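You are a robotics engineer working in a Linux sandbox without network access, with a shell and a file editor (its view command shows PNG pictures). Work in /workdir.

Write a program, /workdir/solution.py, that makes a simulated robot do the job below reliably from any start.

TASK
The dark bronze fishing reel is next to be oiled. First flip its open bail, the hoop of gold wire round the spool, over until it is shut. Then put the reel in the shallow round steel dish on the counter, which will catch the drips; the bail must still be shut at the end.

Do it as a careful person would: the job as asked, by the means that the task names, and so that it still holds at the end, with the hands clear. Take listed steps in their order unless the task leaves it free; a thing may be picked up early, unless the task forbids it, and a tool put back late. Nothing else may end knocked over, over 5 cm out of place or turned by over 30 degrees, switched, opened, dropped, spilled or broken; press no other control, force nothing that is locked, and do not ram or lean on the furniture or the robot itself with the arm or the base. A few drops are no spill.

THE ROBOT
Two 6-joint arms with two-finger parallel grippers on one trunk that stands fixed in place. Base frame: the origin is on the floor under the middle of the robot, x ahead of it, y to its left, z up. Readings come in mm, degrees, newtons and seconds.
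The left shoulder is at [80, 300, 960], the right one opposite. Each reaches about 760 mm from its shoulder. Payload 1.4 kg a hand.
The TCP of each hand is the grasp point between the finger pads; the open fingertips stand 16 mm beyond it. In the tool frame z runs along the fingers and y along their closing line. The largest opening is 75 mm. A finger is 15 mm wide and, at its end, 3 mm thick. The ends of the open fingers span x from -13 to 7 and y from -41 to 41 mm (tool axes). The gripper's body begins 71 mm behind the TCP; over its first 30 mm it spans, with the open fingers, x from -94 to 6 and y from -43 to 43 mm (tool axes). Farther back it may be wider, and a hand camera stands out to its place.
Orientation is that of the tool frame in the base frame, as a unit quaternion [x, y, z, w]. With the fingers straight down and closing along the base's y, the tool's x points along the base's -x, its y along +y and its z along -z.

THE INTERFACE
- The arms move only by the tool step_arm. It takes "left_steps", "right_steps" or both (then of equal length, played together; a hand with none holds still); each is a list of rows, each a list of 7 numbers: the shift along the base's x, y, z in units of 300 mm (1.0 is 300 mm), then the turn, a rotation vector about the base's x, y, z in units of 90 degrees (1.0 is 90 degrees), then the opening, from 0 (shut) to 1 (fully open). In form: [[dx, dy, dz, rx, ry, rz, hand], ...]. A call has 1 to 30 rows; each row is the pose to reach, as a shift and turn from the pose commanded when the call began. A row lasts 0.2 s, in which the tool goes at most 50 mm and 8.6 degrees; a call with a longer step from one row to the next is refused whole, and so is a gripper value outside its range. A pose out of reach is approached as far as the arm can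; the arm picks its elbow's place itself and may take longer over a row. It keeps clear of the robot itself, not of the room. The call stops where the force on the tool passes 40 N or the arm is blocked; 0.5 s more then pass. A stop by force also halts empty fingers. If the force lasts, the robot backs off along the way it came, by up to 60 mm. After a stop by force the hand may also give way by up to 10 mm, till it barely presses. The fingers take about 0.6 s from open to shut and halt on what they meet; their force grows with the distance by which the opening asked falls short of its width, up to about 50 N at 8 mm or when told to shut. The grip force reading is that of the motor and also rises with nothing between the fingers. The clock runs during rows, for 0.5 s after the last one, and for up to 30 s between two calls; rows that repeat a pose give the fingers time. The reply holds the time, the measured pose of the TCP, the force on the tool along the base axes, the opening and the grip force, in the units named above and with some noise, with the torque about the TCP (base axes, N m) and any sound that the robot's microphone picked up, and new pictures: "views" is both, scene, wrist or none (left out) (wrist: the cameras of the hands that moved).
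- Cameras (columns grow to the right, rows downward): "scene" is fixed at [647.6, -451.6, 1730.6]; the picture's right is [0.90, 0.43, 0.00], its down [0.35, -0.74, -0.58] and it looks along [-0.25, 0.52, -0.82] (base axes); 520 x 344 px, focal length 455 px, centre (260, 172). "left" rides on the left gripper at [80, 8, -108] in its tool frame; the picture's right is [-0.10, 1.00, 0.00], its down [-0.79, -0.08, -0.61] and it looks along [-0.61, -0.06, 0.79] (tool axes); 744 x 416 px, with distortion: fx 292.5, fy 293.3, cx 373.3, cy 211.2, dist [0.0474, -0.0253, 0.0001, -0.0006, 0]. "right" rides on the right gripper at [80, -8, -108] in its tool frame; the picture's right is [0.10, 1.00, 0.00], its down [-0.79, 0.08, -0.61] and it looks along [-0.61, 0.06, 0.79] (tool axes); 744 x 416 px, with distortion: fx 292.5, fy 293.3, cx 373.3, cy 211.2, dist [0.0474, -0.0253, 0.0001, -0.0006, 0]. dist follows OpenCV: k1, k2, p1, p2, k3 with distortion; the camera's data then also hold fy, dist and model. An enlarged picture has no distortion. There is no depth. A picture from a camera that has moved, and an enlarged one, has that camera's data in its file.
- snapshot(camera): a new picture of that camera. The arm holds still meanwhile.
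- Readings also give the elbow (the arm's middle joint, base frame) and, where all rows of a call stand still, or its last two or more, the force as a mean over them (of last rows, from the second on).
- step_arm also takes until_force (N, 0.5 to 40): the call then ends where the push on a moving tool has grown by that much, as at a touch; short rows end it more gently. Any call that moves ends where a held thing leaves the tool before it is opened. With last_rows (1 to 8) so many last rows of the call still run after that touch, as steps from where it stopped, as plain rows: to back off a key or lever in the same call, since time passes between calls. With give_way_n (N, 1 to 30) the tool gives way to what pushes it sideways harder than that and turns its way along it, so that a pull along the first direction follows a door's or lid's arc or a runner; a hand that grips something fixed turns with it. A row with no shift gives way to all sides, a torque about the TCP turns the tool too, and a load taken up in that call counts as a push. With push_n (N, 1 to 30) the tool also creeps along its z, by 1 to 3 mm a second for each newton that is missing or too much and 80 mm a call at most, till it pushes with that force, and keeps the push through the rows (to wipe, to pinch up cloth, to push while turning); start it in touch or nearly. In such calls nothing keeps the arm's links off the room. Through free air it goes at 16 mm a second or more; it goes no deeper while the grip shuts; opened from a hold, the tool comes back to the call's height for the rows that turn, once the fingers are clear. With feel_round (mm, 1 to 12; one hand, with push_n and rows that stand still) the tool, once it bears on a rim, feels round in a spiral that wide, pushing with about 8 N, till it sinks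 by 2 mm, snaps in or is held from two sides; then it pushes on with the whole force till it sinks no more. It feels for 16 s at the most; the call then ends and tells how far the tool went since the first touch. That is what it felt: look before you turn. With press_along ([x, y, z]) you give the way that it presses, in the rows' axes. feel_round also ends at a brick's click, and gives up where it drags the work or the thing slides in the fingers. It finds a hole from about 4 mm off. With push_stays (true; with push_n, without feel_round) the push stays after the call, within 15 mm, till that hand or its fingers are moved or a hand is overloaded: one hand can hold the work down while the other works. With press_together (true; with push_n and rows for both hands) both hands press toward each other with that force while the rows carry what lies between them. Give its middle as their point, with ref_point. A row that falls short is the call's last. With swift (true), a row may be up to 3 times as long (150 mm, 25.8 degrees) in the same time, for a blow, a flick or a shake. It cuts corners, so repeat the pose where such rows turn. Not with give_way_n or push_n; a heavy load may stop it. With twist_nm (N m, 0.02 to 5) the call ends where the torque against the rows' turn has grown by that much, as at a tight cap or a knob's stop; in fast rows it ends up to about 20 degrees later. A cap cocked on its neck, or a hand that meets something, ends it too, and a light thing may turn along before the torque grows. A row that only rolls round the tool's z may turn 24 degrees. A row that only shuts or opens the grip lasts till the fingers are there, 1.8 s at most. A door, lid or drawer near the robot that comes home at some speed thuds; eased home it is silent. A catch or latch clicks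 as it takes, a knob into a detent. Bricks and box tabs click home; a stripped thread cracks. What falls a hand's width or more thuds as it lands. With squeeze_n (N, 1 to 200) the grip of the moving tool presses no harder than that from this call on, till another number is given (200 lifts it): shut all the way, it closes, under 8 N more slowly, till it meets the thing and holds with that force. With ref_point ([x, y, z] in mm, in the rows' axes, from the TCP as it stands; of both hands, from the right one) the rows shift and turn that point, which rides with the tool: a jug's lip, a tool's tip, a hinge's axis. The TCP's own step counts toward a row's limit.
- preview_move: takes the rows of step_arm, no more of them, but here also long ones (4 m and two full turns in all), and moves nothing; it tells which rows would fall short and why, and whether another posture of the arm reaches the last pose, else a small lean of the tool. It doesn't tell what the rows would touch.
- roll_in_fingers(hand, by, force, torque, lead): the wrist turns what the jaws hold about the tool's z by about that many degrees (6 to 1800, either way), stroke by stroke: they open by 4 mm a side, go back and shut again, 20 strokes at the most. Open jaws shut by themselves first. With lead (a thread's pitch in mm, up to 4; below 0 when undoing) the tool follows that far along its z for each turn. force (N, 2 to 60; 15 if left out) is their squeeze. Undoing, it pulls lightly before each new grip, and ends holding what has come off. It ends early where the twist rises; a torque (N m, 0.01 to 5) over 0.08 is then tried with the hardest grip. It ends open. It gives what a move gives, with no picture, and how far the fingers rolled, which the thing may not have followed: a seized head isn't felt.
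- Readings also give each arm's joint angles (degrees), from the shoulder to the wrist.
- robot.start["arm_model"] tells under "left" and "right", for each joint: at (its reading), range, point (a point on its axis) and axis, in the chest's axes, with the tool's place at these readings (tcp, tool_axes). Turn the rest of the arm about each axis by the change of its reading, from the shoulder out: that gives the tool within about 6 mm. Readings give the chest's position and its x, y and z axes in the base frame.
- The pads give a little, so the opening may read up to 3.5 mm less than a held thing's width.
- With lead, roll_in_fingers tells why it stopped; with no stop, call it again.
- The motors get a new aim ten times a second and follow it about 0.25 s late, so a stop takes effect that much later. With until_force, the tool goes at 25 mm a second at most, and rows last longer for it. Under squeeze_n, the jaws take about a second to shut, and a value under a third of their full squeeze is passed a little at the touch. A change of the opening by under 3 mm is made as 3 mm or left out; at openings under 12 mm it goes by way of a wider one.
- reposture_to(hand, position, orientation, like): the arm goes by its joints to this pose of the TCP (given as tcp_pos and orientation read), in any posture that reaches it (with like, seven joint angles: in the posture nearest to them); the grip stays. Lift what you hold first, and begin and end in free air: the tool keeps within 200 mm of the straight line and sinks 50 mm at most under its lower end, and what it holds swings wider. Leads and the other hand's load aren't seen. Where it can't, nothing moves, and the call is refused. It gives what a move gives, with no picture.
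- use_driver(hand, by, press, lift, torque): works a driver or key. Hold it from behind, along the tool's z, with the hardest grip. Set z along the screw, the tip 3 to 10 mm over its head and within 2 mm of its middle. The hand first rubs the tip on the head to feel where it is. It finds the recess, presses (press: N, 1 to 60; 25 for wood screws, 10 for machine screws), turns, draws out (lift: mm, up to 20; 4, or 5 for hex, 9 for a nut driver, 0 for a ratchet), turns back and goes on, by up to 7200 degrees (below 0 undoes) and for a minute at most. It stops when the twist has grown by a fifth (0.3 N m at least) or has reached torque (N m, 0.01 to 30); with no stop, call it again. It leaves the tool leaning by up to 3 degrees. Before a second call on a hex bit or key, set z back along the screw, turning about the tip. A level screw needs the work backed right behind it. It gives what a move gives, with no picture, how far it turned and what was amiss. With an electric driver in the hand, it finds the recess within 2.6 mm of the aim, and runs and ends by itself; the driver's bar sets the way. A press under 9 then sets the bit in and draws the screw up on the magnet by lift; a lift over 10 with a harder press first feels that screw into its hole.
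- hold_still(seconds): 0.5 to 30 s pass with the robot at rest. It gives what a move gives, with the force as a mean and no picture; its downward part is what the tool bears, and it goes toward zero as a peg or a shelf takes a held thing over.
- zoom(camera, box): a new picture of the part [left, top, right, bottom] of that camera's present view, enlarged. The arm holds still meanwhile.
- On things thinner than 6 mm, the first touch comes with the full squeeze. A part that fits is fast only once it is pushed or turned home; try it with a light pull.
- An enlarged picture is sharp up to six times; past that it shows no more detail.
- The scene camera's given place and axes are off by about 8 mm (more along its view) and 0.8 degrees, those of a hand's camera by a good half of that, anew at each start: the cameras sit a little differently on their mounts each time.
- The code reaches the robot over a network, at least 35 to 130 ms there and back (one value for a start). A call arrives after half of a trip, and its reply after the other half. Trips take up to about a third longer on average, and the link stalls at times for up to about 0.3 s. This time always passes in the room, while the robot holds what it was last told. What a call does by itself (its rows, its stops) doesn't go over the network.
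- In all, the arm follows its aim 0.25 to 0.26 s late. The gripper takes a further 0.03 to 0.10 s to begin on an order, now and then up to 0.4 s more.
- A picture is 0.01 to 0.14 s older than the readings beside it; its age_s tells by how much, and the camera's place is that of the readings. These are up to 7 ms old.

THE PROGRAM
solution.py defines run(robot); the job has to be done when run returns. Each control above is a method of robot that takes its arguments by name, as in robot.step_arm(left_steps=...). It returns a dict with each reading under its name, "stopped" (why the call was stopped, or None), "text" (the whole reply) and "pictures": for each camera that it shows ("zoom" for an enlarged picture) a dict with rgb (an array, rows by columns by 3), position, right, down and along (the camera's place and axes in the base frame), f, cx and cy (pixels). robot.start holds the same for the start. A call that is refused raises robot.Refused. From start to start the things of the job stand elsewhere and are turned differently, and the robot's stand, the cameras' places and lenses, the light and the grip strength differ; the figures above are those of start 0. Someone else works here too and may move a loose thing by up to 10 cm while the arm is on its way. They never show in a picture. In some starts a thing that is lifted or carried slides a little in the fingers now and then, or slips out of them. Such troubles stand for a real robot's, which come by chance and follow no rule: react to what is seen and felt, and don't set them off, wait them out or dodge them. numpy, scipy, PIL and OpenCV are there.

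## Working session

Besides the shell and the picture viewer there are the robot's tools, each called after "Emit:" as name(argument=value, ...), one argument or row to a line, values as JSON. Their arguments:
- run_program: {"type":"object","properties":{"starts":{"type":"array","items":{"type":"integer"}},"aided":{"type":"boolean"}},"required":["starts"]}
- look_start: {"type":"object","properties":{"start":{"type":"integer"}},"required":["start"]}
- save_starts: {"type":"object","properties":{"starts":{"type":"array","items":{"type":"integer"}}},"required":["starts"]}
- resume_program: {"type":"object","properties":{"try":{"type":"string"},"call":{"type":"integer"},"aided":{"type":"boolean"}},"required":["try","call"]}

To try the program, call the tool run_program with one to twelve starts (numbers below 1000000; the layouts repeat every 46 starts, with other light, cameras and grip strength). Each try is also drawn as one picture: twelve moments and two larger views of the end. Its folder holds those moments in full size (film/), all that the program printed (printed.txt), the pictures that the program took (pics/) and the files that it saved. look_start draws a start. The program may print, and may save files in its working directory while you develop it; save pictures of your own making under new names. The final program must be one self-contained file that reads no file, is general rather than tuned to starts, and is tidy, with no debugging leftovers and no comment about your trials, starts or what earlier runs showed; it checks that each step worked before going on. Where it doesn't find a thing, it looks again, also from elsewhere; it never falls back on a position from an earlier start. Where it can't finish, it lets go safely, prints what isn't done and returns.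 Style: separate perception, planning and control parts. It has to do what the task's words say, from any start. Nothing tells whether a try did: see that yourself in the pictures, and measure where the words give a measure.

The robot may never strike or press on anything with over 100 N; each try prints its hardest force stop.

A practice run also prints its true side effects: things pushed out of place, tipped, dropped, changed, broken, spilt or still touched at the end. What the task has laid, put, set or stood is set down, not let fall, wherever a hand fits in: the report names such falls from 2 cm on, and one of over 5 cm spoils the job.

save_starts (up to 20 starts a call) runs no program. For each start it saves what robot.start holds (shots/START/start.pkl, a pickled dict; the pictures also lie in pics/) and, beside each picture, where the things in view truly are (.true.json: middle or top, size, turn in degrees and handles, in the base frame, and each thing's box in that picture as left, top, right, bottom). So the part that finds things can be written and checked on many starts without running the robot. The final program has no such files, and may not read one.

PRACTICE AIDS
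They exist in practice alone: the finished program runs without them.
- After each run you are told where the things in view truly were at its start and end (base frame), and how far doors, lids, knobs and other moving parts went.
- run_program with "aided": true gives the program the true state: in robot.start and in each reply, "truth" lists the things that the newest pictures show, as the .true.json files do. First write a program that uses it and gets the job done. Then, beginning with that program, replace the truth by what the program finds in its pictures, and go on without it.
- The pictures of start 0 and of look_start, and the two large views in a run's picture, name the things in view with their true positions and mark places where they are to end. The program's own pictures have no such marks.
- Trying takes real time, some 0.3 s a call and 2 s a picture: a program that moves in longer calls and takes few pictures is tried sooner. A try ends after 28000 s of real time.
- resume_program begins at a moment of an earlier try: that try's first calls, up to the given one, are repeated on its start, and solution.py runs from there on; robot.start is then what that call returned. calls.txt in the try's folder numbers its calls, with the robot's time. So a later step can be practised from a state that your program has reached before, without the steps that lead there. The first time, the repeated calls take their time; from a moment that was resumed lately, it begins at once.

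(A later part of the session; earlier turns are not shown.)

```bash
cd /workdir; cat src/s2_shapes.py src/s3_vision.py
```

```text
# ======================================================================================
# Shapes of the things
# ======================================================================================

COUNTER = 900.

# Look of each material: log brightness, red over green, green over blue, against the counter.
BACKGROUND, BLACK, BRONZE, STEEL, RED, GOLD, CHROME, DIAL, PAN, PAN_WALL = range(10)
TONES = np.array([[0, 0, 0], [-1.3, .08, .08], [-.9, .18, .32], [-.5, .1, .1], [-.9, .8, .25],
                  [-.4, .7, 1.6], [-.15, .05, .1], [-.8, .15, .22], [-.15, .05, .1], [-.4, .07, .14]],
                 np.float32)

# A part is a tube through sections (x, y, z, half width, half height, material that follows)
# that lie square to `axis` ('t': to the tube itself); `power` 2 is elliptic, more is boxier.
Part = namedtuple('Part', 'name axis power sides sections')

# The reel's frame: origin at the rotor, z along the spool, x along the stem, the crank at -y.
# The bail's parts are given from its hinge, with the hoop standing along z.
REEL = [
    Part('body', 'z', 3, 16, [
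        (.7, 0, -68.5, 4.9, 2, BLACK), (1.1, 0, -66.1, 10.4, 7.7, BLACK),
        (2.9, 0, -62.4, 14.2, 11.1, BLACK), (3.8, 0, -51.9, 20, 13.4, BLACK),
        (3.5, 0, -40.2, 23.6, 13.5, BLACK), (4, 0, -28.1, 22.5, 14, BLACK),
        (2.6, 0, -15.2, 18.2, 13.7, BLACK)]),
    Part('body', 'y', 2, 16, [
        (5.6, 13, -36.6, 11.5, 11.5, BLACK), (5.6, 18.8, -36.6, 9, 9, BLACK),
        (5.6, 19, -36.6, 7.6, 7.6, CHROME), (5.6, 24, -36.6, 6.5, 6.5, CHROME)]),
    Part('stem', 'x', 2.4, 16, [
        (25.5, 0, -32.8, 6.7, 12.3, BRONZE), (36, 0, -26.4, 5.5, 7.3, BRONZE),
        (50.2, 0, -22.4, 4.4, 5.4, BRONZE), (67.2, 0, -19.4, 4.3, 5.4, BRONZE),
        (84, 0, -17.8, 5.9, 8.5, BRONZE), (93.5, 0, -18, 7, 13.6, BRONZE)]),
    Part('foot', 'z', 3, 16, [
        (95.8, 0, -53.2, .6, 4.4, BRONZE), (95.3, 0, -44.7, 1.2, 7.3, BRONZE),
        (95, 0, -17.5, 2.4, 8.2, BRONZE), (95.4, 0, 10, 1.2, 7.1, BRONZE),
        (95.7, 0, 17.3, .6, 4, BRONZE)]),
    Part('switch', 'x', 2, 8, [(-28.4, 3.2, -22.6, 2.8, 2.8, BLACK), (-18.8, 0, -22.1, 3, 3, BLACK)]),
    Part('crank', 'y', 2, 16, [
        (5.6, -37.3, -36.6, 4.8, 4.8, CHROME), (5.6, -20.2, -36.6, 7.5, 7.5, BLACK),
        (5.6, -18.6, -36.6, 9.5, 9.5, BLACK), (5.6, -13, -36.6, 11, 11, BLACK)]),
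    Part('crank', 'z', 2.4, 16, [
        (6, -36.2, -39.1, 3.6, 3, BRONZE), (4.5, -41.3, -29, 3.8, 3.8, BRONZE),
        (1, -51, -10.3, 4.3, 3.5, BRONZE), (-2.5, -60.4, 11.8, 4.3, 3.4, BRONZE),
        (-3.9, -60, 20.7, 3.5, 1.5, BRONZE)]),
    Part('crank', 'y', 2, 16, [
        (-3.4, -103.8, 17.3, 4, 4, BLACK), (-3.4, -100.7, 17.3, 8.9, 8.9, BLACK),
        (-3.4, -92.5, 17.3, 9.7, 9.7, BLACK), (-3.4, -80, 17.3, 8.3, 8.3, BLACK),
        (-3.4, -72.3, 17.3, 6.6, 6.6, CHROME), (-3.4, -70, 17.3, 4.3, 4.3, CHROME),
        (-3.4, -61, 17.3, 4.6, 4.6, CHROME)]),
    Part('rotor', 'z', 2, 16, [
        (0, 0, -15, 20, 20, BRONZE), (0, 0, -11, 20, 20, BRONZE), (0, 0, -7.9, 25.9, 25.9, BRONZE),
        (0, 0, -3.2, 26.9, 26.9, BRONZE), (0, 0, 4.6, 19.7, 19.7, BRONZE)]),
    *[Part('rotor', 'z', 3, 16, [
        (24.6 * s, 0, -7, 7, 9.2, BRONZE), (30.6 * s, 0, -3, 5.2, 10.7, BRONZE),
        (35.9 * s, 0, 4.6, 3.1, 8.6, BRONZE), (35.7 * s, 0, 26.7, 2.7, 8.6, BRONZE),
        (35.7 * s, 0, 36.4, 2.2, 3.6, BRONZE)]) for s in (1, -1)],
    Part('spool', 'z', 2, 32, [
        (0, 0, z, r, r, material) for z, r, material in [
            (5, 28, STEEL), (6.6, 28, RED), (22.1, 28, STEEL), (28.8, 28, STEEL), (33.8, 19, STEEL),
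            (45, 19, STEEL), (46.9, 28.3, RED), (48.6, 28.4, STEEL), (50.8, 28.8, STEEL),
            (53.7, 22.2, STEEL), (53.9, 20.2, DIAL), (57.2, 15, DIAL), (59, 5, DIAL)]]),
    Part('spool', 'y', 2, 8, [
        (0, -17, 58.5, 1.5, 1.7, CHROME), (0, -10.7, 61.4, 2.8, 3.4, CHROME),
        (0, 0, 62.6, 3.2, 3.9, CHROME), (0, 10.7, 61.4, 2.8, 3.4, CHROME),
        (0, 17, 58.5, 1.5, 1.7, CHROME)]),
    Part('bail', 'x', 2, 12, [(40.8, 0, 0, 5, 5, CHROME), (43.8, 0, 0, 5, 5, CHROME)]),
    Part('bail', 'x', 2, 12, [(-43.9, 0, 0, 7, 7, CHROME), (-40.7, 0, 0, 7, 7, CHROME)]),
    Part('bail', 'z', 2, 12, [(-43, 0, 0, 1.5, 5, CHROME), (-50, 0, 23.6, 1.7, 4.5, CHROME)]),
    Part('bail', 'x', 2, 12, [
        (-55.1, 0, 24.4, 3.1, 3.1, CHROME), (-51.8, 0, 24.4, 5.5, 5.5, CHROME),
        (-46.1, 0, 24.4, 5.8, 5.8, CHROME), (-39, 0, 24.4, 5.4, 5.4, CHROME)]),
    Part('wire', 't', 2, 8, [(43.7, 0, 3, 2.2, 2.2, CHROME)] + [
        (x, 0, z, 1.1, 1.1, GOLD) for x, z in [
            (44, 11.9), (41.6, 25.4), (35.2, 38.2), (24.7, 48.7), (11.1, 55.1), (-3.2, 57),
            (-18.5, 54.3), (-33.1, 45), (-43.5, 30)]]),
]
REEL_CENTRE = np.array([12., -12, 0])
REEL_RADIUS = 112.
REEL_MASS_CENTRE = np.array([4., -6, -7])
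BAIL_SHUT, BAIL_OPEN = 0, 118
CRANK_HUB, GEAR_RATIO = np.array([5.6, 0, -36.6]), 5.2
# How the reel lies on a flat top: on the rear of its body, the end of its foot and its crank.
RESTING = shift([0, 0, COUNTER + 57]) @ turn('y', 39.55) @ turn('z', 77.24)

DISH_RADIUS, DISH_HEIGHT = 61.2, 23.
DISH = [Part('dish', 'z', 2, 48, [
    (0, 0, z, r, r, material) for z, r, material in [
        (0, 49, PAN_WALL), (19, 55.5, PAN_WALL), (19.8, 60, PAN_WALL), (21.4, DISH_RADIUS, PAN),
        (DISH_HEIGHT, 60, PAN), (22.5, 56, PAN), (21, 54.5, PAN_WALL), (2, 48, PAN), (2, 1, PAN)]])]

# A finger's sections: z, back and front x, and its inner and outer face from half the opening.
FINGER = np.array([
    [16.8, -7.8, 3.9, .9, 3.2], [13, -11.3, 4.6, .9, 3.6], [0, -21.4, 4.5, .8, 6],
    [-12, -32.1, 5, 1.5, 7.8], [-25, -42.3, 5.4, 1.9, 12.8], [-40, -55, 4.8, 2.8, 20],
    [-55, -74, 8.5, 3.5, 21.7], [-63, -94, 8.6, 4, 21.7]])


def bail_frame(angle):
    return shift([0, 0, 29.7]) @ turn('x', np.subtract(angle, 76.2))


def rings_of(part):
    """The corners of each of a part's sections."""
    sections = np.array(part.sections)
    angle = np.arange(part.sides) * 2 * np.pi / part.sides
    outline = np.stack([np.cos(angle), np.sin(angle)])
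    outline *= (abs(outline) ** part.power).sum(0) ** (-1 / part.power) * (1 + 2.5 / part.sides ** 2)
    x, y, z = np.eye(3)
    if part.axis == 't':
        u, v = np.cross(y, unit(np.gradient(sections[:, :3], axis=0))), y
    else:
        u, v = {'x': (y, z), 'y': (-x, z), 'z': (x, y)}[part.axis]
    axes = np.stack([u * sections[:, 3:4], v * sections[:, 4:5]], 1)
    return sections[:, None, :3] + outline.T @ axes


class Mesh:
    """Closed tubes of quads, with points along all edges from which an outline is picked."""

    def __init__(self, tubes, centre, radius):
        self.centre, self.radius = np.array(centre, float), radius
        self.tubes = [(name, rings.reshape(-1, 3)) for name, rings, _ in tubes]
        corners, faces, edges, materials, names = [], [], [], [], []
        for name, rings, ring_materials in tubes:
            sides = rings.shape[1]
            lids = [np.tile(rings[end].mean(0), (1, sides, 1)) for end in (0, -1)]
            rings = np.concatenate([lids[0], rings, lids[1]])
            here = sum(map(len, corners)) + np.arange(len(rings) * sides).reshape(-1, sides)
            face = sum(map(len, faces)) + np.arange(here.size - sides).reshape(-1, sides)
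            beside, face_beside = np.roll(here, -1, 1), np.roll(face, -1, 1)
            corners.append(rings.reshape(-1, 3))
            faces.append(np.stack([here[:-1], beside[:-1], beside[1:], here[1:]], 2).reshape(-1, 4))
            edges.append(np.stack([here[1:-1], beside[1:-1], face[:-1], face[1:]], 2).reshape(-1, 4))
            edges.append(np.stack([beside[1:-2], beside[2:-1], face[1:-1], face_beside[1:-1]], 2).reshape(-1, 4))
            materials.append(np.repeat(ring_materials[:1] + ring_materials, sides))
            names.append(np.full(face.size, name))
        self.corners, self.faces, self.materials, edges, names = map(
            np.concatenate, (corners, faces, materials, edges, names))
        quads = self.corners[self.faces]
        self.normals = unit(np.cross(quads[:, 2] - quads[:, 0], quads[:, 3] - quads[:, 1]))
        self.middles = quads.mean(1)
        start, span = self.corners[edges[:, 0]], self.corners[edges[:, 1]] - self.corners[edges[:, 0]]
        counts = np.maximum(1, np.round(norm(span) / 2.5)).astype(int)
        share = np.concatenate([np.arange(count) + .5 for count in counts])
        self.pieces = np.repeat(span / counts[:, None], counts, 0)
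        self.points = np.repeat(start, counts, 0) + self.pieces * share[:, None]
        self.flanks = np.repeat(edges[:, 2:], counts, 0)
        self.seams = self.materials[self.flanks[:, 0]] != self.materials[self.flanks[:, 1]]
        self.names = names[self.flanks[:, 0]]

    def points_of(self, *names):
        return self.points[np.isin(self.names, names)]


def tube_of(part, frame=np.eye(4)):
    return part.name, apply(frame, rings_of(part)), [section[5] for section in part.sections]


@functools.lru_cache(64)
def reel_mesh(bail, rotor=0):
    hoop = turn('z', -rotor) @ bail_frame(bail)
    frames = {'rotor': turn('z', -rotor), 'bail': hoop, 'wire': hoop,
              'crank': shift(CRANK_HUB) @ turn('y', -rotor / GEAR_RATIO) @ shift(-CRANK_HUB)}
    return Mesh([tube_of(part, frames.get(part.name, np.eye(4))) for part in REEL], REEL_CENTRE, REEL_RADIUS)


@functools.lru_cache(None)
def dish_mesh():
    return Mesh([tube_of(part) for part in DISH], [0, 0, 12], 75.)


@functools.lru_cache(None)
def finger_mesh(opening):
    tubes = []
    for side in (1, -1):
        rings = [[(x, side * (opening / 2 + y), z)
                  for x, y in ((front, inner), (front, outer), (back, outer), (back, inner))][::-side]
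                 for z, back, front, inner, outer in FINGER]
        tubes.append(('finger', np.array(rings), [BLACK] * len(FINGER)))
    return Mesh(tubes, [0, 0, -20], 90.)


def block(xs, ys, zs, radius):
    return [(x, y, z, radius) for x in xs for y in ys for z in zs]


@functools.lru_cache(None)
def hand_balls(opening):
    """Balls (x, y, z, radius) in the tool frame that fill the fingers, gripper and camera."""
    balls = []
    for z in (14.5, 10, 5, 0, -6, -13, -21, -30, -41, -54):
        back, front, inner, outer = (np.interp(-z, -FINGER[:, 0], column) for column in FINGER.T[1:])
        radius = max(2., .55 * (outer - inner))
        count = int(np.ceil((front - back - 2 * radius) / max(5, 1.5 * radius))) + 1
        y = (opening + inner + outer) / 2
        balls += block(np.linspace(back + radius, front - radius, count), (y, -y), [z], radius)
    width = max(43, opening / 2 + 22) - 18
    balls += block(np.linspace(-76, -10, 4), np.linspace(-width, width, 4), [-83], 22)
    balls += block([-44], [0], (-115, -140, -166), 36)
    balls += block(np.linspace(0, 66, 5), [0], [-118], 15) + block([88], (-8, 8), [-116], 19)
    return np.array(balls)


def arm_balls(hand, joints, opening):
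    """Centres and radii of balls that fill an arm from the elbow on, in the base frame."""
    _, elbow, forearm, wrist, tcp = link_frames(hand, joints)
    groups = [(tcp, hand_balls(opening)),
              (wrist, np.array(block((-35, -70), [0], [0], 38) + block([-35], [0], [-40], 42))),
              (elbow, np.array([(*(FOREARM * share), 46) for share in np.linspace(0, 1, 6)]))]
    return (np.concatenate([apply(frame, balls[:, :3]) for frame, balls in groups], -2),
            np.concatenate([balls[:, 3] for _, balls in groups]))


# ======================================================================================
# Perception: fitting shapes to pictures
# ======================================================================================

Fit = namedtuple('Fit', 'pose information quality seen')


class Picture:
    """A picture with its camera's data and the camera's pose as the robot reports it."""

    def __init__(self, camera, data):
        self.camera, self.data, self.rgb = camera, data, data['rgb'].astype(np.float32)
        self.reported = shift(data['position']) @ aim(data['along'], data['right'])
        if camera in HANDS:
            self.joints = joint_angles(camera, self.reported @ inverse(CAMERA_MOUNT[camera]))

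    def project(self, points):
        """Pixels of points in the camera's frame, and which of them fall in the picture."""
        data, depth = self.data, np.maximum(points[..., 2], 1e-3)
        x, y = np.clip(points[..., 0] / depth, -1.6, 1.6), np.clip(points[..., 1] / depth, -1.6, 1.6)
        if 'dist' in data:
            k1, k2, p1, p2, k3 = data['dist']
            r = x * x + y * y
            x, y = (x * k + 2 * p1 * x * y + p2 * (r + 2 * x * x),
                    y * k + p1 * (r + 2 * y * y) + 2 * p2 * x * y)
        u, v = x * data['f'] + data['cx'] - .5, y * data.get('fy', data['f']) + data['cy'] - .5
        height, width = self.rgb.shape[:2]
        inside = (u >= 1) & (v >= 1) & (u <= width - 2) & (v <= height - 2) & (points[..., 2] > 0)
        return np.stack([u, v], -1).astype(np.float32), inside

    def sample(self, points, blur=0.):
        """The colours at a grid of points in the camera's frame, and which of them are seen."""
        pixels, inside = self.project(points)
        rgb = cv2.GaussianBlur(self.rgb, (0, 0), blur) if blur > .5 else self.rgb
        return cv2.remap(rgb, pixels, None, cv2.INTER_LINEAR, borderMode=cv2.BORDER_REPLICATE), inside


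def tones_of(rgb, valid):
    """Brightness and colour measured against the picture's pale background, as in TONES."""
    brightness = rgb.mean(2)
    level = np.percentile(brightness[valid], 70) + 1e-3
    pale = valid & (brightness >= .8 * level - 1e-3) & (brightness < max(250, level + 1))
    white = np.median(rgb[pale], 0) + 1e-3
    rgb = rgb / (white / white.mean() * level)
    colour = np.log(rgb + .2)
    return np.dstack([np.log(rgb + .12).mean(2) - .11, -2.5 * np.diff(colour)]).astype(np.float32)


def gradients(image, blur):
    image = cv2.GaussianBlur(image, (0, 0), blur)
    return cv2.Sobel(image, -1, 1, 0, scale=1 / 8), cv2.Sobel(image, -1, 0, 1, scale=1 / 8)


def edge_channels(tones, faint):
    """Edges by direction, with and without their sign; those below `faint` count less."""
    gx, gy = gradients(tones, .8)
    gain = 1 / np.sqrt((gx * gx + gy * gy).sum(2, keepdims=True) + faint ** 2)
    gx, gy = gx * gain, gy * gain
    return np.dstack([gx, gy, .7 * (gx * gx - gy * gy).sum(2), 1.4 * (gx * gy).sum(2)])


class View:
    """Part of a picture, redrawn as from an ideal camera that looks straight at it.

    Poses go in and out in the frame of the real camera. `hidden` lists clouds of points
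    in that frame whose convex hulls cover what is looked for.
    """

    def __init__(self, picture, centre, radius, mm_per_pixel, hidden=()):
        self.frame, self.scale = aim(centre), mm_per_pixel
        self.size = 2 * round(radius / mm_per_pixel)
        self.focal, self.middle = norm(centre) / mm_per_pixel, (self.size - 1) / 2
        grid = (np.arange(self.size) - self.middle) / self.focal
        rays = np.stack([*np.meshgrid(grid, grid), np.ones((self.size, self.size))], -1)
        self.rgb, valid = picture.sample(apply(self.frame, rays), .4 * picture.data['f'] / self.focal)
        mask = valid.astype(np.uint8)
        for cloud in hidden:
            cloud = apply(inverse(self.frame), cloud)
            cloud = cloud[cloud[:, 2] > 8]
            if len(cloud) > 2:
                cv2.fillConvexPoly(mask, cv2.convexHull(np.round(self.pixels(cloud)).astype(np.int32)), 0)
        self.valid = mask > 0
        self.tones = tones_of(self.rgb, self.valid) if self.valid.any() else self.rgb * 0

    def pixels(self, points):
        return points[..., :2] / np.maximum(points[..., 2:], 5) * self.focal + self.middle

    def edges(self):
        gx, gy = gradients(self.tones, 1.)
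        gain = ndimage.binary_erosion(self.valid, iterations=2) / np.sqrt((gx * gx + gy * gy).sum(2) + .07 ** 2)
        return gx, gy, gain.astype(np.float32)

    def render(self, mesh, X, zoom):
        """The face seen at each pixel (-1 for none) with the mesh at X in this view's own frame."""
        middles = apply(X, mesh.middles)
        facing = ((mesh.normals @ X[:3, :3].T) * middles).sum(1) < 0
        order = np.flatnonzero(facing)
        order = order[np.argsort(-middles[order, 2])]
        corners = (self.pixels(apply(X, mesh.corners)) + .5) * zoom - .5
        quads = np.round(corners * 16).astype(np.int32)[mesh.faces]
        image = np.full((self.size * zoom,) * 2, -1, np.int32)
        for face in order.tolist():
            cv2.fillConvexPoly(image, quads[face], face, 8, 4)
        return image, facing

    def outline(self, mesh, X):
        """The visible edge points: their indices, normals, lengths and the tone step across them."""
        zoom = max(1, round(self.scale / .5))
        image, facing = self.render(mesh, X, zoom)
        first, second = facing[mesh.flanks].T
        index = np.flatnonzero((first != second) | (first & mesh.seams))
        points = apply(X, mesh.points[index])
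        pixels = self.pixels(points)
        along = self.pixels(points + mesh.pieces[index] @ X[:3, :3].T) - pixels
        normals, lengths = unit(np.c_[along[:, 1], -along[:, 0]]), norm(along) * self.scale
        keep = (pixels > 3).all(1) & (pixels < self.size - 4).all(1) & (lengths > .3) & (points[:, 2] > 20)
        depths = apply(X, mesh.corners)[:, 2][mesh.faces]
        planes = mesh.normals @ X[:3, :3].T
        levels = (planes * apply(X, mesh.middles)).sum(1)
        tones = []
        for side in (1.4, -1.4):
            at = np.clip(np.round((pixels + .5) * zoom - .5 + side * normals), 0, len(image) - 1).astype(int)
            face = image[at[:, 1], at[:, 0]]
            depth = levels[face] / np.minimum((planes[face] * points).sum(1), -1e-6) * points[:, 2]
            depth = np.clip(depth, depths.min(1)[face], depths.max(1)[face])
            keep &= (face < 0) | (depth > points[:, 2] - 2.5) | (face[:, None] == mesh.flanks[index]).any(1)
            tones.append(TONES[np.where(face < 0, BACKGROUND, mesh.materials[face])])
        return index[keep], normals[keep], lengths[keep], (tones[0] - tones[1])[keep]

    def matches(self, mesh, X, reach):
        """For each outline point: its weight, and how well edges match at offsets across it."""
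        index, normals, lengths, steps = self.outline(mesh, X)
        offsets = np.arange(-reach, reach + .1, .5)
        if not len(index):
            return index, normals, lengths, offsets, np.zeros((0, len(offsets)))
        pixels = self.pixels(apply(X, mesh.points[index]))
        probes = (pixels[:, None] + normals[:, None] * offsets[:, None]).astype(np.float32)
        gx, gy, gain = (cv2.remap(image, probes, None, cv2.INTER_LINEAR) for image in self.edges)
        across = gx * normals[:, :1, None] + gy * normals[:, 1:, None]
        strength, across = norm(across), across * gain[..., None]
        sure = np.clip(norm(steps) / .8, 0, 1)
        score = (sure[:, None] * (across * unit(steps)[:, None]).sum(2)
                 + (1 - sure[:, None]) * .7 * (across * across).sum(2))
        peak = np.zeros(score.shape, bool)
        peak[:, 1:-1] = (strength[:, 1:-1] >= strength[:, :-2]) & (strength[:, 1:-1] > strength[:, 2:])
        seen = gain[:, len(offsets) // 2] > 0
        return index, normals, lengths * seen * (.4 + .6 * sure), offsets, np.maximum(score, 0) * peak

    def search(self, mesh, guesses):
        """Slide the mesh over the view in each guessed pose; gives (score, pose), best first."""
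        channels = edge_channels(self.tones, .06) * ndimage.binary_erosion(self.valid)[..., None]
        spectrum, found = fft.rfft2(channels, axes=(0, 1)), []
        for guess in guesses:
            X = inverse(self.frame) @ guess
            faces, _ = self.render(mesh, X, 2)
            drawn = TONES[np.where(faces < 0, BACKGROUND, mesh.materials[faces])]
            template = edge_channels(cv2.resize(drawn, self.valid.shape, interpolation=cv2.INTER_AREA), .12)
            product = (spectrum * fft.rfft2(template, axes=(0, 1)).conj()).sum(2)
            scores = fft.fftshift(fft.irfft2(product, s=self.valid.shape)) / (norm(template.ravel()) + 1e-6)
            row, column = np.array(np.unravel_index(scores.argmax(), scores.shape)) - self.size // 2
            found.append((scores.max(), self.frame @ aim([column, row, self.focal]) @ X))
        return sorted(found, key=lambda entry: -entry[0])

    def refine(self, mesh, start, spreads, expected, firmness):
        """Pull the outline onto the edges, weighed against the expected pose.

        `spreads` are the shrinking distances (pixels) within which edges are believed.
        `firmness`, like the result's information, is an inverse covariance in the mesh's frame.
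        """
        X, expected = inverse(self.frame) @ start, inverse(self.frame) @ expected
        for spread in spreads:
            index, normals, weights, offsets, scores = self.matches(mesh, X, np.ceil(2.5 * spread) + 1)
            points = apply(X, mesh.points[index])
            pull = np.c_[normals, -(normals * points[:, :2]).sum(1) / points[:, 2]] * self.focal / points[:, 2:]
            pull = pull @ X[:3, :3]
            jacobian = np.c_[np.radians(np.cross(mesh.points[index], pull)), pull]
            wanted, step = to_step(inverse(X) @ expected), np.zeros(6)
            for _ in range(5):
                misses = offsets - (jacobian @ step)[:, None]
                odds = scores ** 3 * np.exp(-.5 * (misses / spread) ** 2)
                weight = weights * odds.sum(1) / (odds.sum(1) + .08) / spread ** 2 / 20
                miss = (odds * misses).sum(1) / (odds.sum(1) + 1e-9)
                information = jacobian.T @ (jacobian * weight[:, None])
                step += np.linalg.solve(information + firmness,
                                        jacobian.T @ (weight * miss) + firmness @ (wanted - step))
            X = X @ to_pose(step)
        return Fit(self.frame @ X, information, *self.quality(mesh, self.frame @ X))

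    def quality(self, mesh, X, names=None, slack=.9):
        """The share of the outline (of the named parts) that lies on edges, and its seen length."""
        reach = np.ceil(1.7 * slack / self.scale) + 1
        index, _, weights, offsets, scores = self.matches(mesh, inverse(self.frame) @ X, reach)
        if names:
            weights = weights * np.isin(mesh.names[index], names)
        hits = (scores * np.exp(-.5 * (offsets * self.scale / slack) ** 2)).max(1)
        return (hits * weights).sum() / (weights.sum() + 1e-9), weights.sum()
```

```bash
cd /workdir; cat src/s4_belief.py src/s5_eyes.py src/s6_plan.py
```

```text
# ======================================================================================
# Perception: what is believed about the robot's errors and the things
# ======================================================================================

# Mean and spread of each error of the readings, before anything has been seen.
ERRORS = {'scene': (np.zeros(6), [.9, .9, .9, 9, 9, 15])}
for _hand in HANDS:
    ERRORS[_hand, 'joints'] = (np.array([0, 1, -1.3, 1.8, 0, 0]), [1, .7, .7, 2, 2, 3])
    ERRORS[_hand, 'root'] = (np.zeros(3), [3, 2, 2])
    ERRORS[_hand, 'mount'] = (np.zeros(6), [.35, .35, .35, 3, 3, 5.5])
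PICTURE_NOISE = np.diag(np.square([.25, .25, .25, .5, .5, .5]))


class Belief:
    """A Kalman filter over the errors of joints and cameras and the poses of reel and dish.

    A thing's pose is its anchor displaced by six states. The anchor of a held reel is
    given in the frame of the tool that holds it.
    """

    def __init__(self):
        blocks = {**ERRORS, 'reel': (np.zeros(6), np.ones(6)), 'dish': (np.zeros(6), np.ones(6))}
        ends = np.cumsum([len(mean) for mean, _ in blocks.values()])
        self.slots = {name: slice(end - len(blocks[name][0]), end) for name, end in zip(blocks, ends)}
        self.state = np.concatenate([mean for mean, _ in blocks.values()])
        self.covariance = np.diag(np.concatenate([spread for _, spread in blocks.values()]) ** 2)
        self.anchors, self.holder, self.bail, self.rotor = {}, None, BAIL_OPEN, 0
        self.joints, self.openings = {}, {}

    def part(self, name, state=None):
        return (self.state if state is None else state)[self.slots[name]]

    def tool(self, hand, joints=None, state=None):
        """Where the tool truly is when the joints read as given (or as they do now)."""
        joints = self.joints[hand] if joints is None else joints
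        return (shift(self.part((hand, 'root'), state))
                @ tool_pose(hand, joints + self.part((hand, 'joints'), state)))

    def readings_at(self, hand, T):
        """What the joints read when the tool truly is at T."""
        return joint_angles(hand, shift(-self.part((hand, 'root'))) @ T) - self.part((hand, 'joints'))

    def camera(self, picture, state=None):
        name = picture.camera
        if name == 'scene':
            return picture.reported @ to_pose(self.part('scene', state))
        return (self.tool(name, picture.joints, state) @ CAMERA_MOUNT[name]
                @ to_pose(self.part((name, 'mount'), state)))

    def place(self, name, state=None):
        placed = displaced(self.anchors[name], self.part(name, state))
        return self.tool(self.holder, None, state) @ placed if name == 'reel' and self.holder else placed

    def mesh(self, name):
        if name == 'reel':
            return reel_mesh(self.bail, self.rotor)
        return dish_mesh() if name == 'dish' else finger_mesh(round(self.openings[name]))

    def assume(self, name, T, spread, holder=None):
        """Start afresh with a thing at T, give or take a turn and a shift along the base's axes."""
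        covariance = np.diag(np.square(spread, dtype=float))
        if holder:
            into_tool = inverse(self.tool(holder))
            axes = np.kron(np.eye(2), into_tool[:3, :3])
            T, covariance = into_tool @ T, axes @ covariance @ axes.T
        if name == 'reel':
            self.holder = holder
        slot = self.slots[name]
        self.anchors[name], self.state[slot] = T, 0
        self.covariance[slot], self.covariance[:, slot] = 0, 0
        self.covariance[slot, slot] = covariance

    def doubt(self, name, spread):
        """Allow for a change of about this size in a block of the state."""
        slot = self.slots[name]
        self.covariance[slot, slot] += np.diag(np.square(spread, dtype=float))

    def in_camera(self, picture, name, state=None):
        """The pose of a thing, or of a hand's fingers, in the frame of a picture's camera."""
        if name in HANDS:
            return inverse(self.camera(picture, state)) @ self.tool(name, picture.joints, state)
        return inverse(self.camera(picture, state)) @ self.place(name, state)

    def linearise(self, picture, name, state):
        X = self.in_camera(picture, name, state)
        columns = [to_step(inverse(X) @ self.in_camera(picture, name, state + nudge)) / .01
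                   for nudge in np.eye(len(state)) * .01]
        jacobian = np.transpose(columns)
        return X, jacobian, jacobian @ self.covariance @ jacobian.T + PICTURE_NOISE

    def expect(self, picture, name):
        """A thing's expected pose in the camera, and the covariance of that in its own frame."""
        X, _, covariance = self.linearise(picture, name, self.state)
        return X, covariance

    def learn(self, picture, name, fit):
        state = self.state
        for _ in range(3):
            X, jacobian, before = self.linearise(picture, name, state)
            gain = self.covariance @ jacobian.T @ np.linalg.inv(before)
            state = self.state + gain @ (to_step(inverse(X) @ fit.pose) + jacobian @ (state - self.state))
        after = np.linalg.inv(np.linalg.inv(before) + fit.information)
        self.state, self.covariance = state, self.covariance - gain @ (before - after) @ gain.T


# ======================================================================================
# Perception: looking
# ======================================================================================

WORK_AREA = ((380, 860), (-450, 451))
ON_COUNTER = {'reel': (.6, .6, 12, 25, 25, 1), 'dish': (.3, .3, .1, 25, 25, .7)}
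GOOD_FIT = {'reel': .42, 'dish': .3, **dict.fromkeys(HANDS, .7)}
LEAST_OUTLINE = 100.


def cube(centres, radii):
    corners = np.array(list(itertools.product((-.8, .8), repeat=3)))
    return centres[:, None] + np.reshape(radii, (-1, 1, 1)) * corners


class Eyes:
    """Takes pictures, and turns them into knowledge for the belief."""

    def __init__(self, robot, belief):
        self.robot, self.belief = robot, belief
        self.latest = {'scene': Picture('scene', robot.start['pictures']['scene'])}
        self.calibrated = set()

    def snapshot(self, camera):
        self.latest[camera] = Picture(camera, self.robot.snapshot(camera=camera)['pictures'][camera])
        return self.latest[camera]

    def close_up(self, camera, name, margin):
        """A picture of the thing that is as large as the camera can make it, if it is in view."""
        belief = self.belief
        whole = self.latest.get(camera) or self.snapshot(camera)
        if camera in HANDS:
            whole.joints = belief.joints[camera]
        cloud = cube(apply(belief.in_camera(whole, name), belief.mesh(name).corners[::7]), margin)
        pixels, inside = whole.project(cloud.reshape(-1, 3))
        if inside.mean() < .2:
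            return None
        limit = np.array(whole.rgb.shape[1::-1])
        low, high = np.maximum(pixels.min(0), 0), np.minimum(pixels.max(0), limit)
        share = max(((high - low) / limit).max(), 1 / 6)
        if share > .8:
            return self.snapshot(camera)
        low = np.clip((low + high - share * limit) / 2, 0, limit * (1 - share))
        reply = self.robot.zoom(camera=camera, box=[int(edge) for edge in (*low, *(low + share * limit))])
        return Picture(camera, reply['pictures']['zoom'])

    def in_the_way(self, picture, name):
        """Clouds of points, in the camera's frame, that may cover the thing in the picture."""
        belief, clouds = self.belief, []
        for hand in HANDS:
            if hand == picture.camera:
                tool = belief.tool(hand, picture.joints)
                clouds.append(apply(tool, list(itertools.product((-96, 10), (-66, 66), (-60, -100)))))
                if name != hand:
                    for _, corners in belief.mesh(hand).tubes:
                        clouds += [apply(tool, cube(piece, 3).reshape(-1, 3)) for piece in (corners[:24], corners[20:])]
            elif picture.camera == 'scene':
                joints = belief.joints[hand] + belief.part((hand, 'joints'))
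                centres, radii = arm_balls(hand, joints, round(belief.openings[hand]))
                clouds += list(cube(centres, radii + 3))
        if name == 'dish' and 'reel' in belief.anchors:
            clouds += [apply(belief.place('reel'), cube(corners, 3).reshape(-1, 3))
                       for part, corners in belief.mesh('reel').tubes if part != 'wire']
        camera = inverse(belief.camera(picture))
        farthest = norm(belief.in_camera(picture, name)[:3, 3]) + 60
        return [cloud for cloud in (apply(camera, cloud) for cloud in clouds) if norm(cloud).min() < farthest]

    def fit(self, picture, name):
        """Fit the thing to the picture, near where it is expected."""
        mesh, hidden = self.belief.mesh(name), self.in_the_way(picture, name)
        expected, covariance = self.belief.expect(picture, name)
        sight = aim(apply(expected, mesh.centre))[:3, :3]
        into_sight = sight.T @ expected[:3, :3]
        *across, depth = np.sqrt(np.diag(into_sight @ covariance[3:, 3:] @ into_sight.T))
        start = expected
        if max(across) > 2.5:
            variances, axes = np.linalg.eigh(covariance[:3, :3])
            steps = min(int(np.sqrt(variances[-1]) / 4), 18) if name == 'reel' else 0
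            guesses = [shift(sight[:, 2] * away) @ expected @ to_pose(np.r_[axes[:, -1] * 10 * step, 0, 0, 0])
                       for step in range(-steps, steps + 1)
                       for away in ((0, -1.2 * depth, 1.2 * depth) if depth > 5 else (0,))]
            view = View(picture, apply(expected, mesh.centre), mesh.radius + min(3 * max(across), 130), 2., hidden)
            start = view.search(mesh, guesses)[0][1]
        for scale, spreads in ((1., (3, 3, 2, 2, 1.5, 1.5)), (.5, (2.5, 2, 1.5, 1.2))):
            view = View(picture, apply(start, mesh.centre), mesh.radius, scale, hidden)
            fit = view.refine(mesh, start, spreads, expected, np.linalg.inv(covariance))
            start = fit.pose
        return fit, view

    def study(self, picture, name):
        """Learn from the picture if it shows the thing well; tells whether it did."""
        if picture is None:
            return False
        fit, _ = self.fit(picture, name)
        good = fit.quality > GOOD_FIT[name] and fit.seen > LEAST_OUTLINE
        if good:
            self.belief.learn(picture, name, fit)
        return good

    def look(self, camera, name, margin=15):
        if camera in HANDS and camera not in self.calibrated and self.belief.openings[camera] > 60:
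            if self.study(self.snapshot(camera), camera):
                self.calibrated.add(camera)
        return self.study(self.close_up(camera, name, margin), name)


# ======================================================================================
# Planning
# ======================================================================================

# What the planner knows: poses of reel and dish, the bail's angle, and each arm's joint offsets.
World = namedtuple('World', 'reel bail rotor dish offsets')

PLAN_MIN = np.array([-100., -70, 30, -83, -83, -113])
PLAN_MAX = np.array([100., 100, 160, 83, 83, 113])
PARKED = {hand: np.array([25. * side, -25, 80, 70, 0, 0]) for hand, side in SIDE.items()}
GRASP_OPENING = 36
APPROACH = 60.
FAR = 60.


def strain(world, hand, joints):
    """Grows as the joints near their limits, and is infinite beyond them."""
    read = joints - world.offsets[hand]
    room = np.minimum(read - PLAN_MIN, PLAN_MAX - read)
    return np.where(room.min(-1) < 0, np.inf, (np.maximum(0, 1 - room / 20) ** 2).sum(-1))


@functools.lru_cache(64)
def reel_tree(bail, rotor=0, without=()):
    mesh = reel_mesh(bail, rotor)
    points = mesh.points[~np.isin(mesh.names, without)]
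    return cKDTree(points[np.unique(np.round(points / 2.5), axis=0, return_index=True)[1]])


def gap_to(tree, centres, radii, enough=FAR):
    distances = tree.query(centres, distance_upper_bound=enough + np.max(radii))[0]
    return np.minimum((distances - radii).min(-1), enough)


def gap_to_counter(centres, radii):
    return (centres[..., 2] - radii).min(-1) - COUNTER


def gap_to_dish(dish, centres, radii):
    local = centres - dish[:3, 3]
    outside = np.maximum(0, [norm(local[..., :2]) - DISH_RADIUS, local[..., 2] - DISH_HEIGHT])
    return (np.hypot(*outside) - radii).min(-1)


def arm_gap(world, hand, joints, opening):
    """How far the arm in these postures stays from the counter, the dish and the reel."""
    centres, radii = arm_balls(hand, joints, opening)
    gaps = [gap_to_counter(centres, radii), gap_to_dish(world.dish, centres, radii)]
    if world.reel is not None:
        gaps.append(gap_to(reel_tree(world.bail, world.rotor), apply(inverse(world.reel), centres), radii))
    return np.min(gaps, 0)


def hand_gap(tree, tools, opening, enough):
    balls = hand_balls(opening)
    return gap_to(tree, apply(tools, balls[:, :3]), balls[:, 3], enough)


def stem_grasp(along, around, lean, flipped):
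    """The tool's pose in the reel's frame when it holds the stem `along` mm from the rotor's axis."""
    sections = np.array(next(part.sections for part in REEL if part.name == 'stem'))
    middle = np.stack(np.broadcast_arrays(along, 0, np.interp(along, sections[:, 0], sections[:, 2])), -1)
    return (shift(middle) @ turn('y', -10) @ turn('x', around) @ turn('y', lean) @ turn('z', 180 * flipped)
            @ shift([7, 0, -2]))


def joint_line(start, end):
    return np.linspace(start, end, int(abs(end - start).max() / 2.5) + 2)


def route(world, hand, start, end, opening):
    """Postures along a free way between two postures, or None."""
    def is_free(way):
        gaps = arm_gap(world, hand, way, opening)
        travelled = np.r_[0, np.cumsum(norm(np.diff(tool_pose(hand, way)[:, :3, 3], axis=0)))]
        wanted = np.minimum(gaps[0] - 2 + travelled / 5, gaps[-1] - 2 + (travelled[-1] - travelled) / 5)
        return (gaps >= np.minimum(wanted, 30)).all()

    random = np.random.default_rng(0)
    vias = (start + end) / 2 + random.normal(0, 1, (400, 6)) * [8, 15, 20, 20, 15, 5] + [0, -20, 0, 0, 0, 0]
    vias = vias[np.isfinite(strain(world, hand, vias))]
    vias = vias[arm_gap(world, hand, vias, opening) > 40]
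    vias = vias[np.argsort(norm(vias - start) + norm(vias - end))][:40]
    overhead = [np.r_[q[0], PARKED[hand][1:4], q[4:]] for q in (start, end)]
    for stops in [[]] + [[via] for via in vias] + [overhead]:
        stops = [start, *stops, end]
        way = np.concatenate([joint_line(a, b) for a, b in zip(stops, stops[1:])])
        if is_free(way):
            return way
    return None


def share_in_view(tools, hand, points, opening):
    """The share of the points that the hand's camera sees past its own fingers."""
    local = apply(inverse(tools @ CAMERA_MOUNT[hand]), points)
    x, y = np.moveaxis(local[..., :2] / np.maximum(local[..., 2:], 1e-3), -1, 0)
    behind_fingers = (y > 0) & (abs(abs(x) - opening / 2 / 135 - .3 * y) < .05 + .35 * y)
    return ((abs(x) < 1.1) & (y > -.62) & (y < .4) & ~behind_fingers).mean(-1)


def viewpoints(world, hand, points, near, opening, distance=210., gap=35.):
    """Postures, best first, from which the hand's camera sees the points."""
    random = np.random.default_rng(0)
    joints = near + random.normal(0, 1, (6000, 6)) * random.uniform(.3, 2, (6000, 1)) * [10, 15, 25, 20, 20, 20]
    joints = joints[np.isfinite(strain(world, hand, joints))]
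    tools = tool_pose(hand, joints)
    away = norm(apply(tools, CAMERA_MOUNT[hand][:3, 3]) - points.mean(0))
    cost = (6 * (1 - share_in_view(tools, hand, points, opening)) + abs(away - distance) / 60
            + norm(joints - near) / 60 + strain(world, hand, joints))
    joints = joints[np.argsort(cost)[:300]]
    return joints[arm_gap(world, hand, joints, opening) > gap]


def spool_grasp(along, around, lean, flipped):
    middle = np.stack(np.broadcast_arrays(0, 0, along), -1)
    return (shift(middle) @ turn('y', -90) @ turn('x', around) @ turn('y', lean) @ turn('z', 180 * flipped)
            @ shift([7, 0, -2]))


def in_cone(random, count, half_angle):
    """Random turns whose z axes lie within a cone round z."""
    tilt = np.degrees(np.arccos(random.uniform(np.cos(np.radians(half_angle)), 1, count)))
    return turn('z', random.uniform(0, 360, count)) @ turn('y', tilt) @ turn('z', random.uniform(0, 360, count))


@functools.lru_cache(None)
def all_sweeps():
    """Ways for the shut fingertips to lift the wire past its dead point, in the rotor's frame.

    Gives the tool poses of each, from under the open wire to the end of the stroke, and a cost.
    """
    count, random = 7000, np.random.default_rng(0)
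    wire = np.array(next(part.sections for part in REEL if part.name == 'wire'))[::-1]
    x = random.uniform(-34, 36, count)
    touch = np.stack([x, 0 * x, np.interp(x, wire[:-2, 0], wire[:-2, 2])], -1)
    inward = -unit(touch * [1.3, 0, 1])
    angles = np.linspace(BAIL_OPEN + np.degrees(17 / touch[:, 2]), 52, 5).T
    rolled = 90 + random.uniform(0, 1, (count, 1)) * (angles - 90)
    tools = bail_frame(rolled) @ (aim(inward) @ in_cone(random, count, 55))[:, None]
    tools[..., :3, 3] = (bail_frame(angles) @ shift(touch)[:, None])[..., :3, 3]
    tools = tools @ shift([2, 0, -8])
    slant = angle_between(tools[..., :3, 2], (bail_frame(angles)[..., :3, :3] @ inward[:, None, :, None])[..., 0])
    slant = slant[:, 1:].max(1)
    keep = np.flatnonzero((slant < 55) & (tools[:, 0, :3, 2] @ RESTING[2, :3] < -.1))
    checks = [(reel_tree(BAIL_OPEN), 0, 0), (reel_tree(BAIL_OPEN), 0, 20), (reel_tree(BAIL_SHUT), 4, 20),
              (reel_tree(60), 1, 0), (reel_tree(50), 2, 0), (reel_tree(30), 3, 0), (reel_tree(25), 4, 0),
              (reel_tree(BAIL_SHUT), 4, 0)]
    gaps = np.full(count, 10.)
    for tree, stage, back in checks:
        gaps[keep] = np.minimum(gaps[keep], hand_gap(tree, backed(tools[keep, stage], back), 0, 10))
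        keep = keep[gaps[keep] > 4]
    cost = (slant / 45) ** 2 + (x / 35) ** 2 + (10 - gaps) / 4
    return tools[keep], cost[keep]
```

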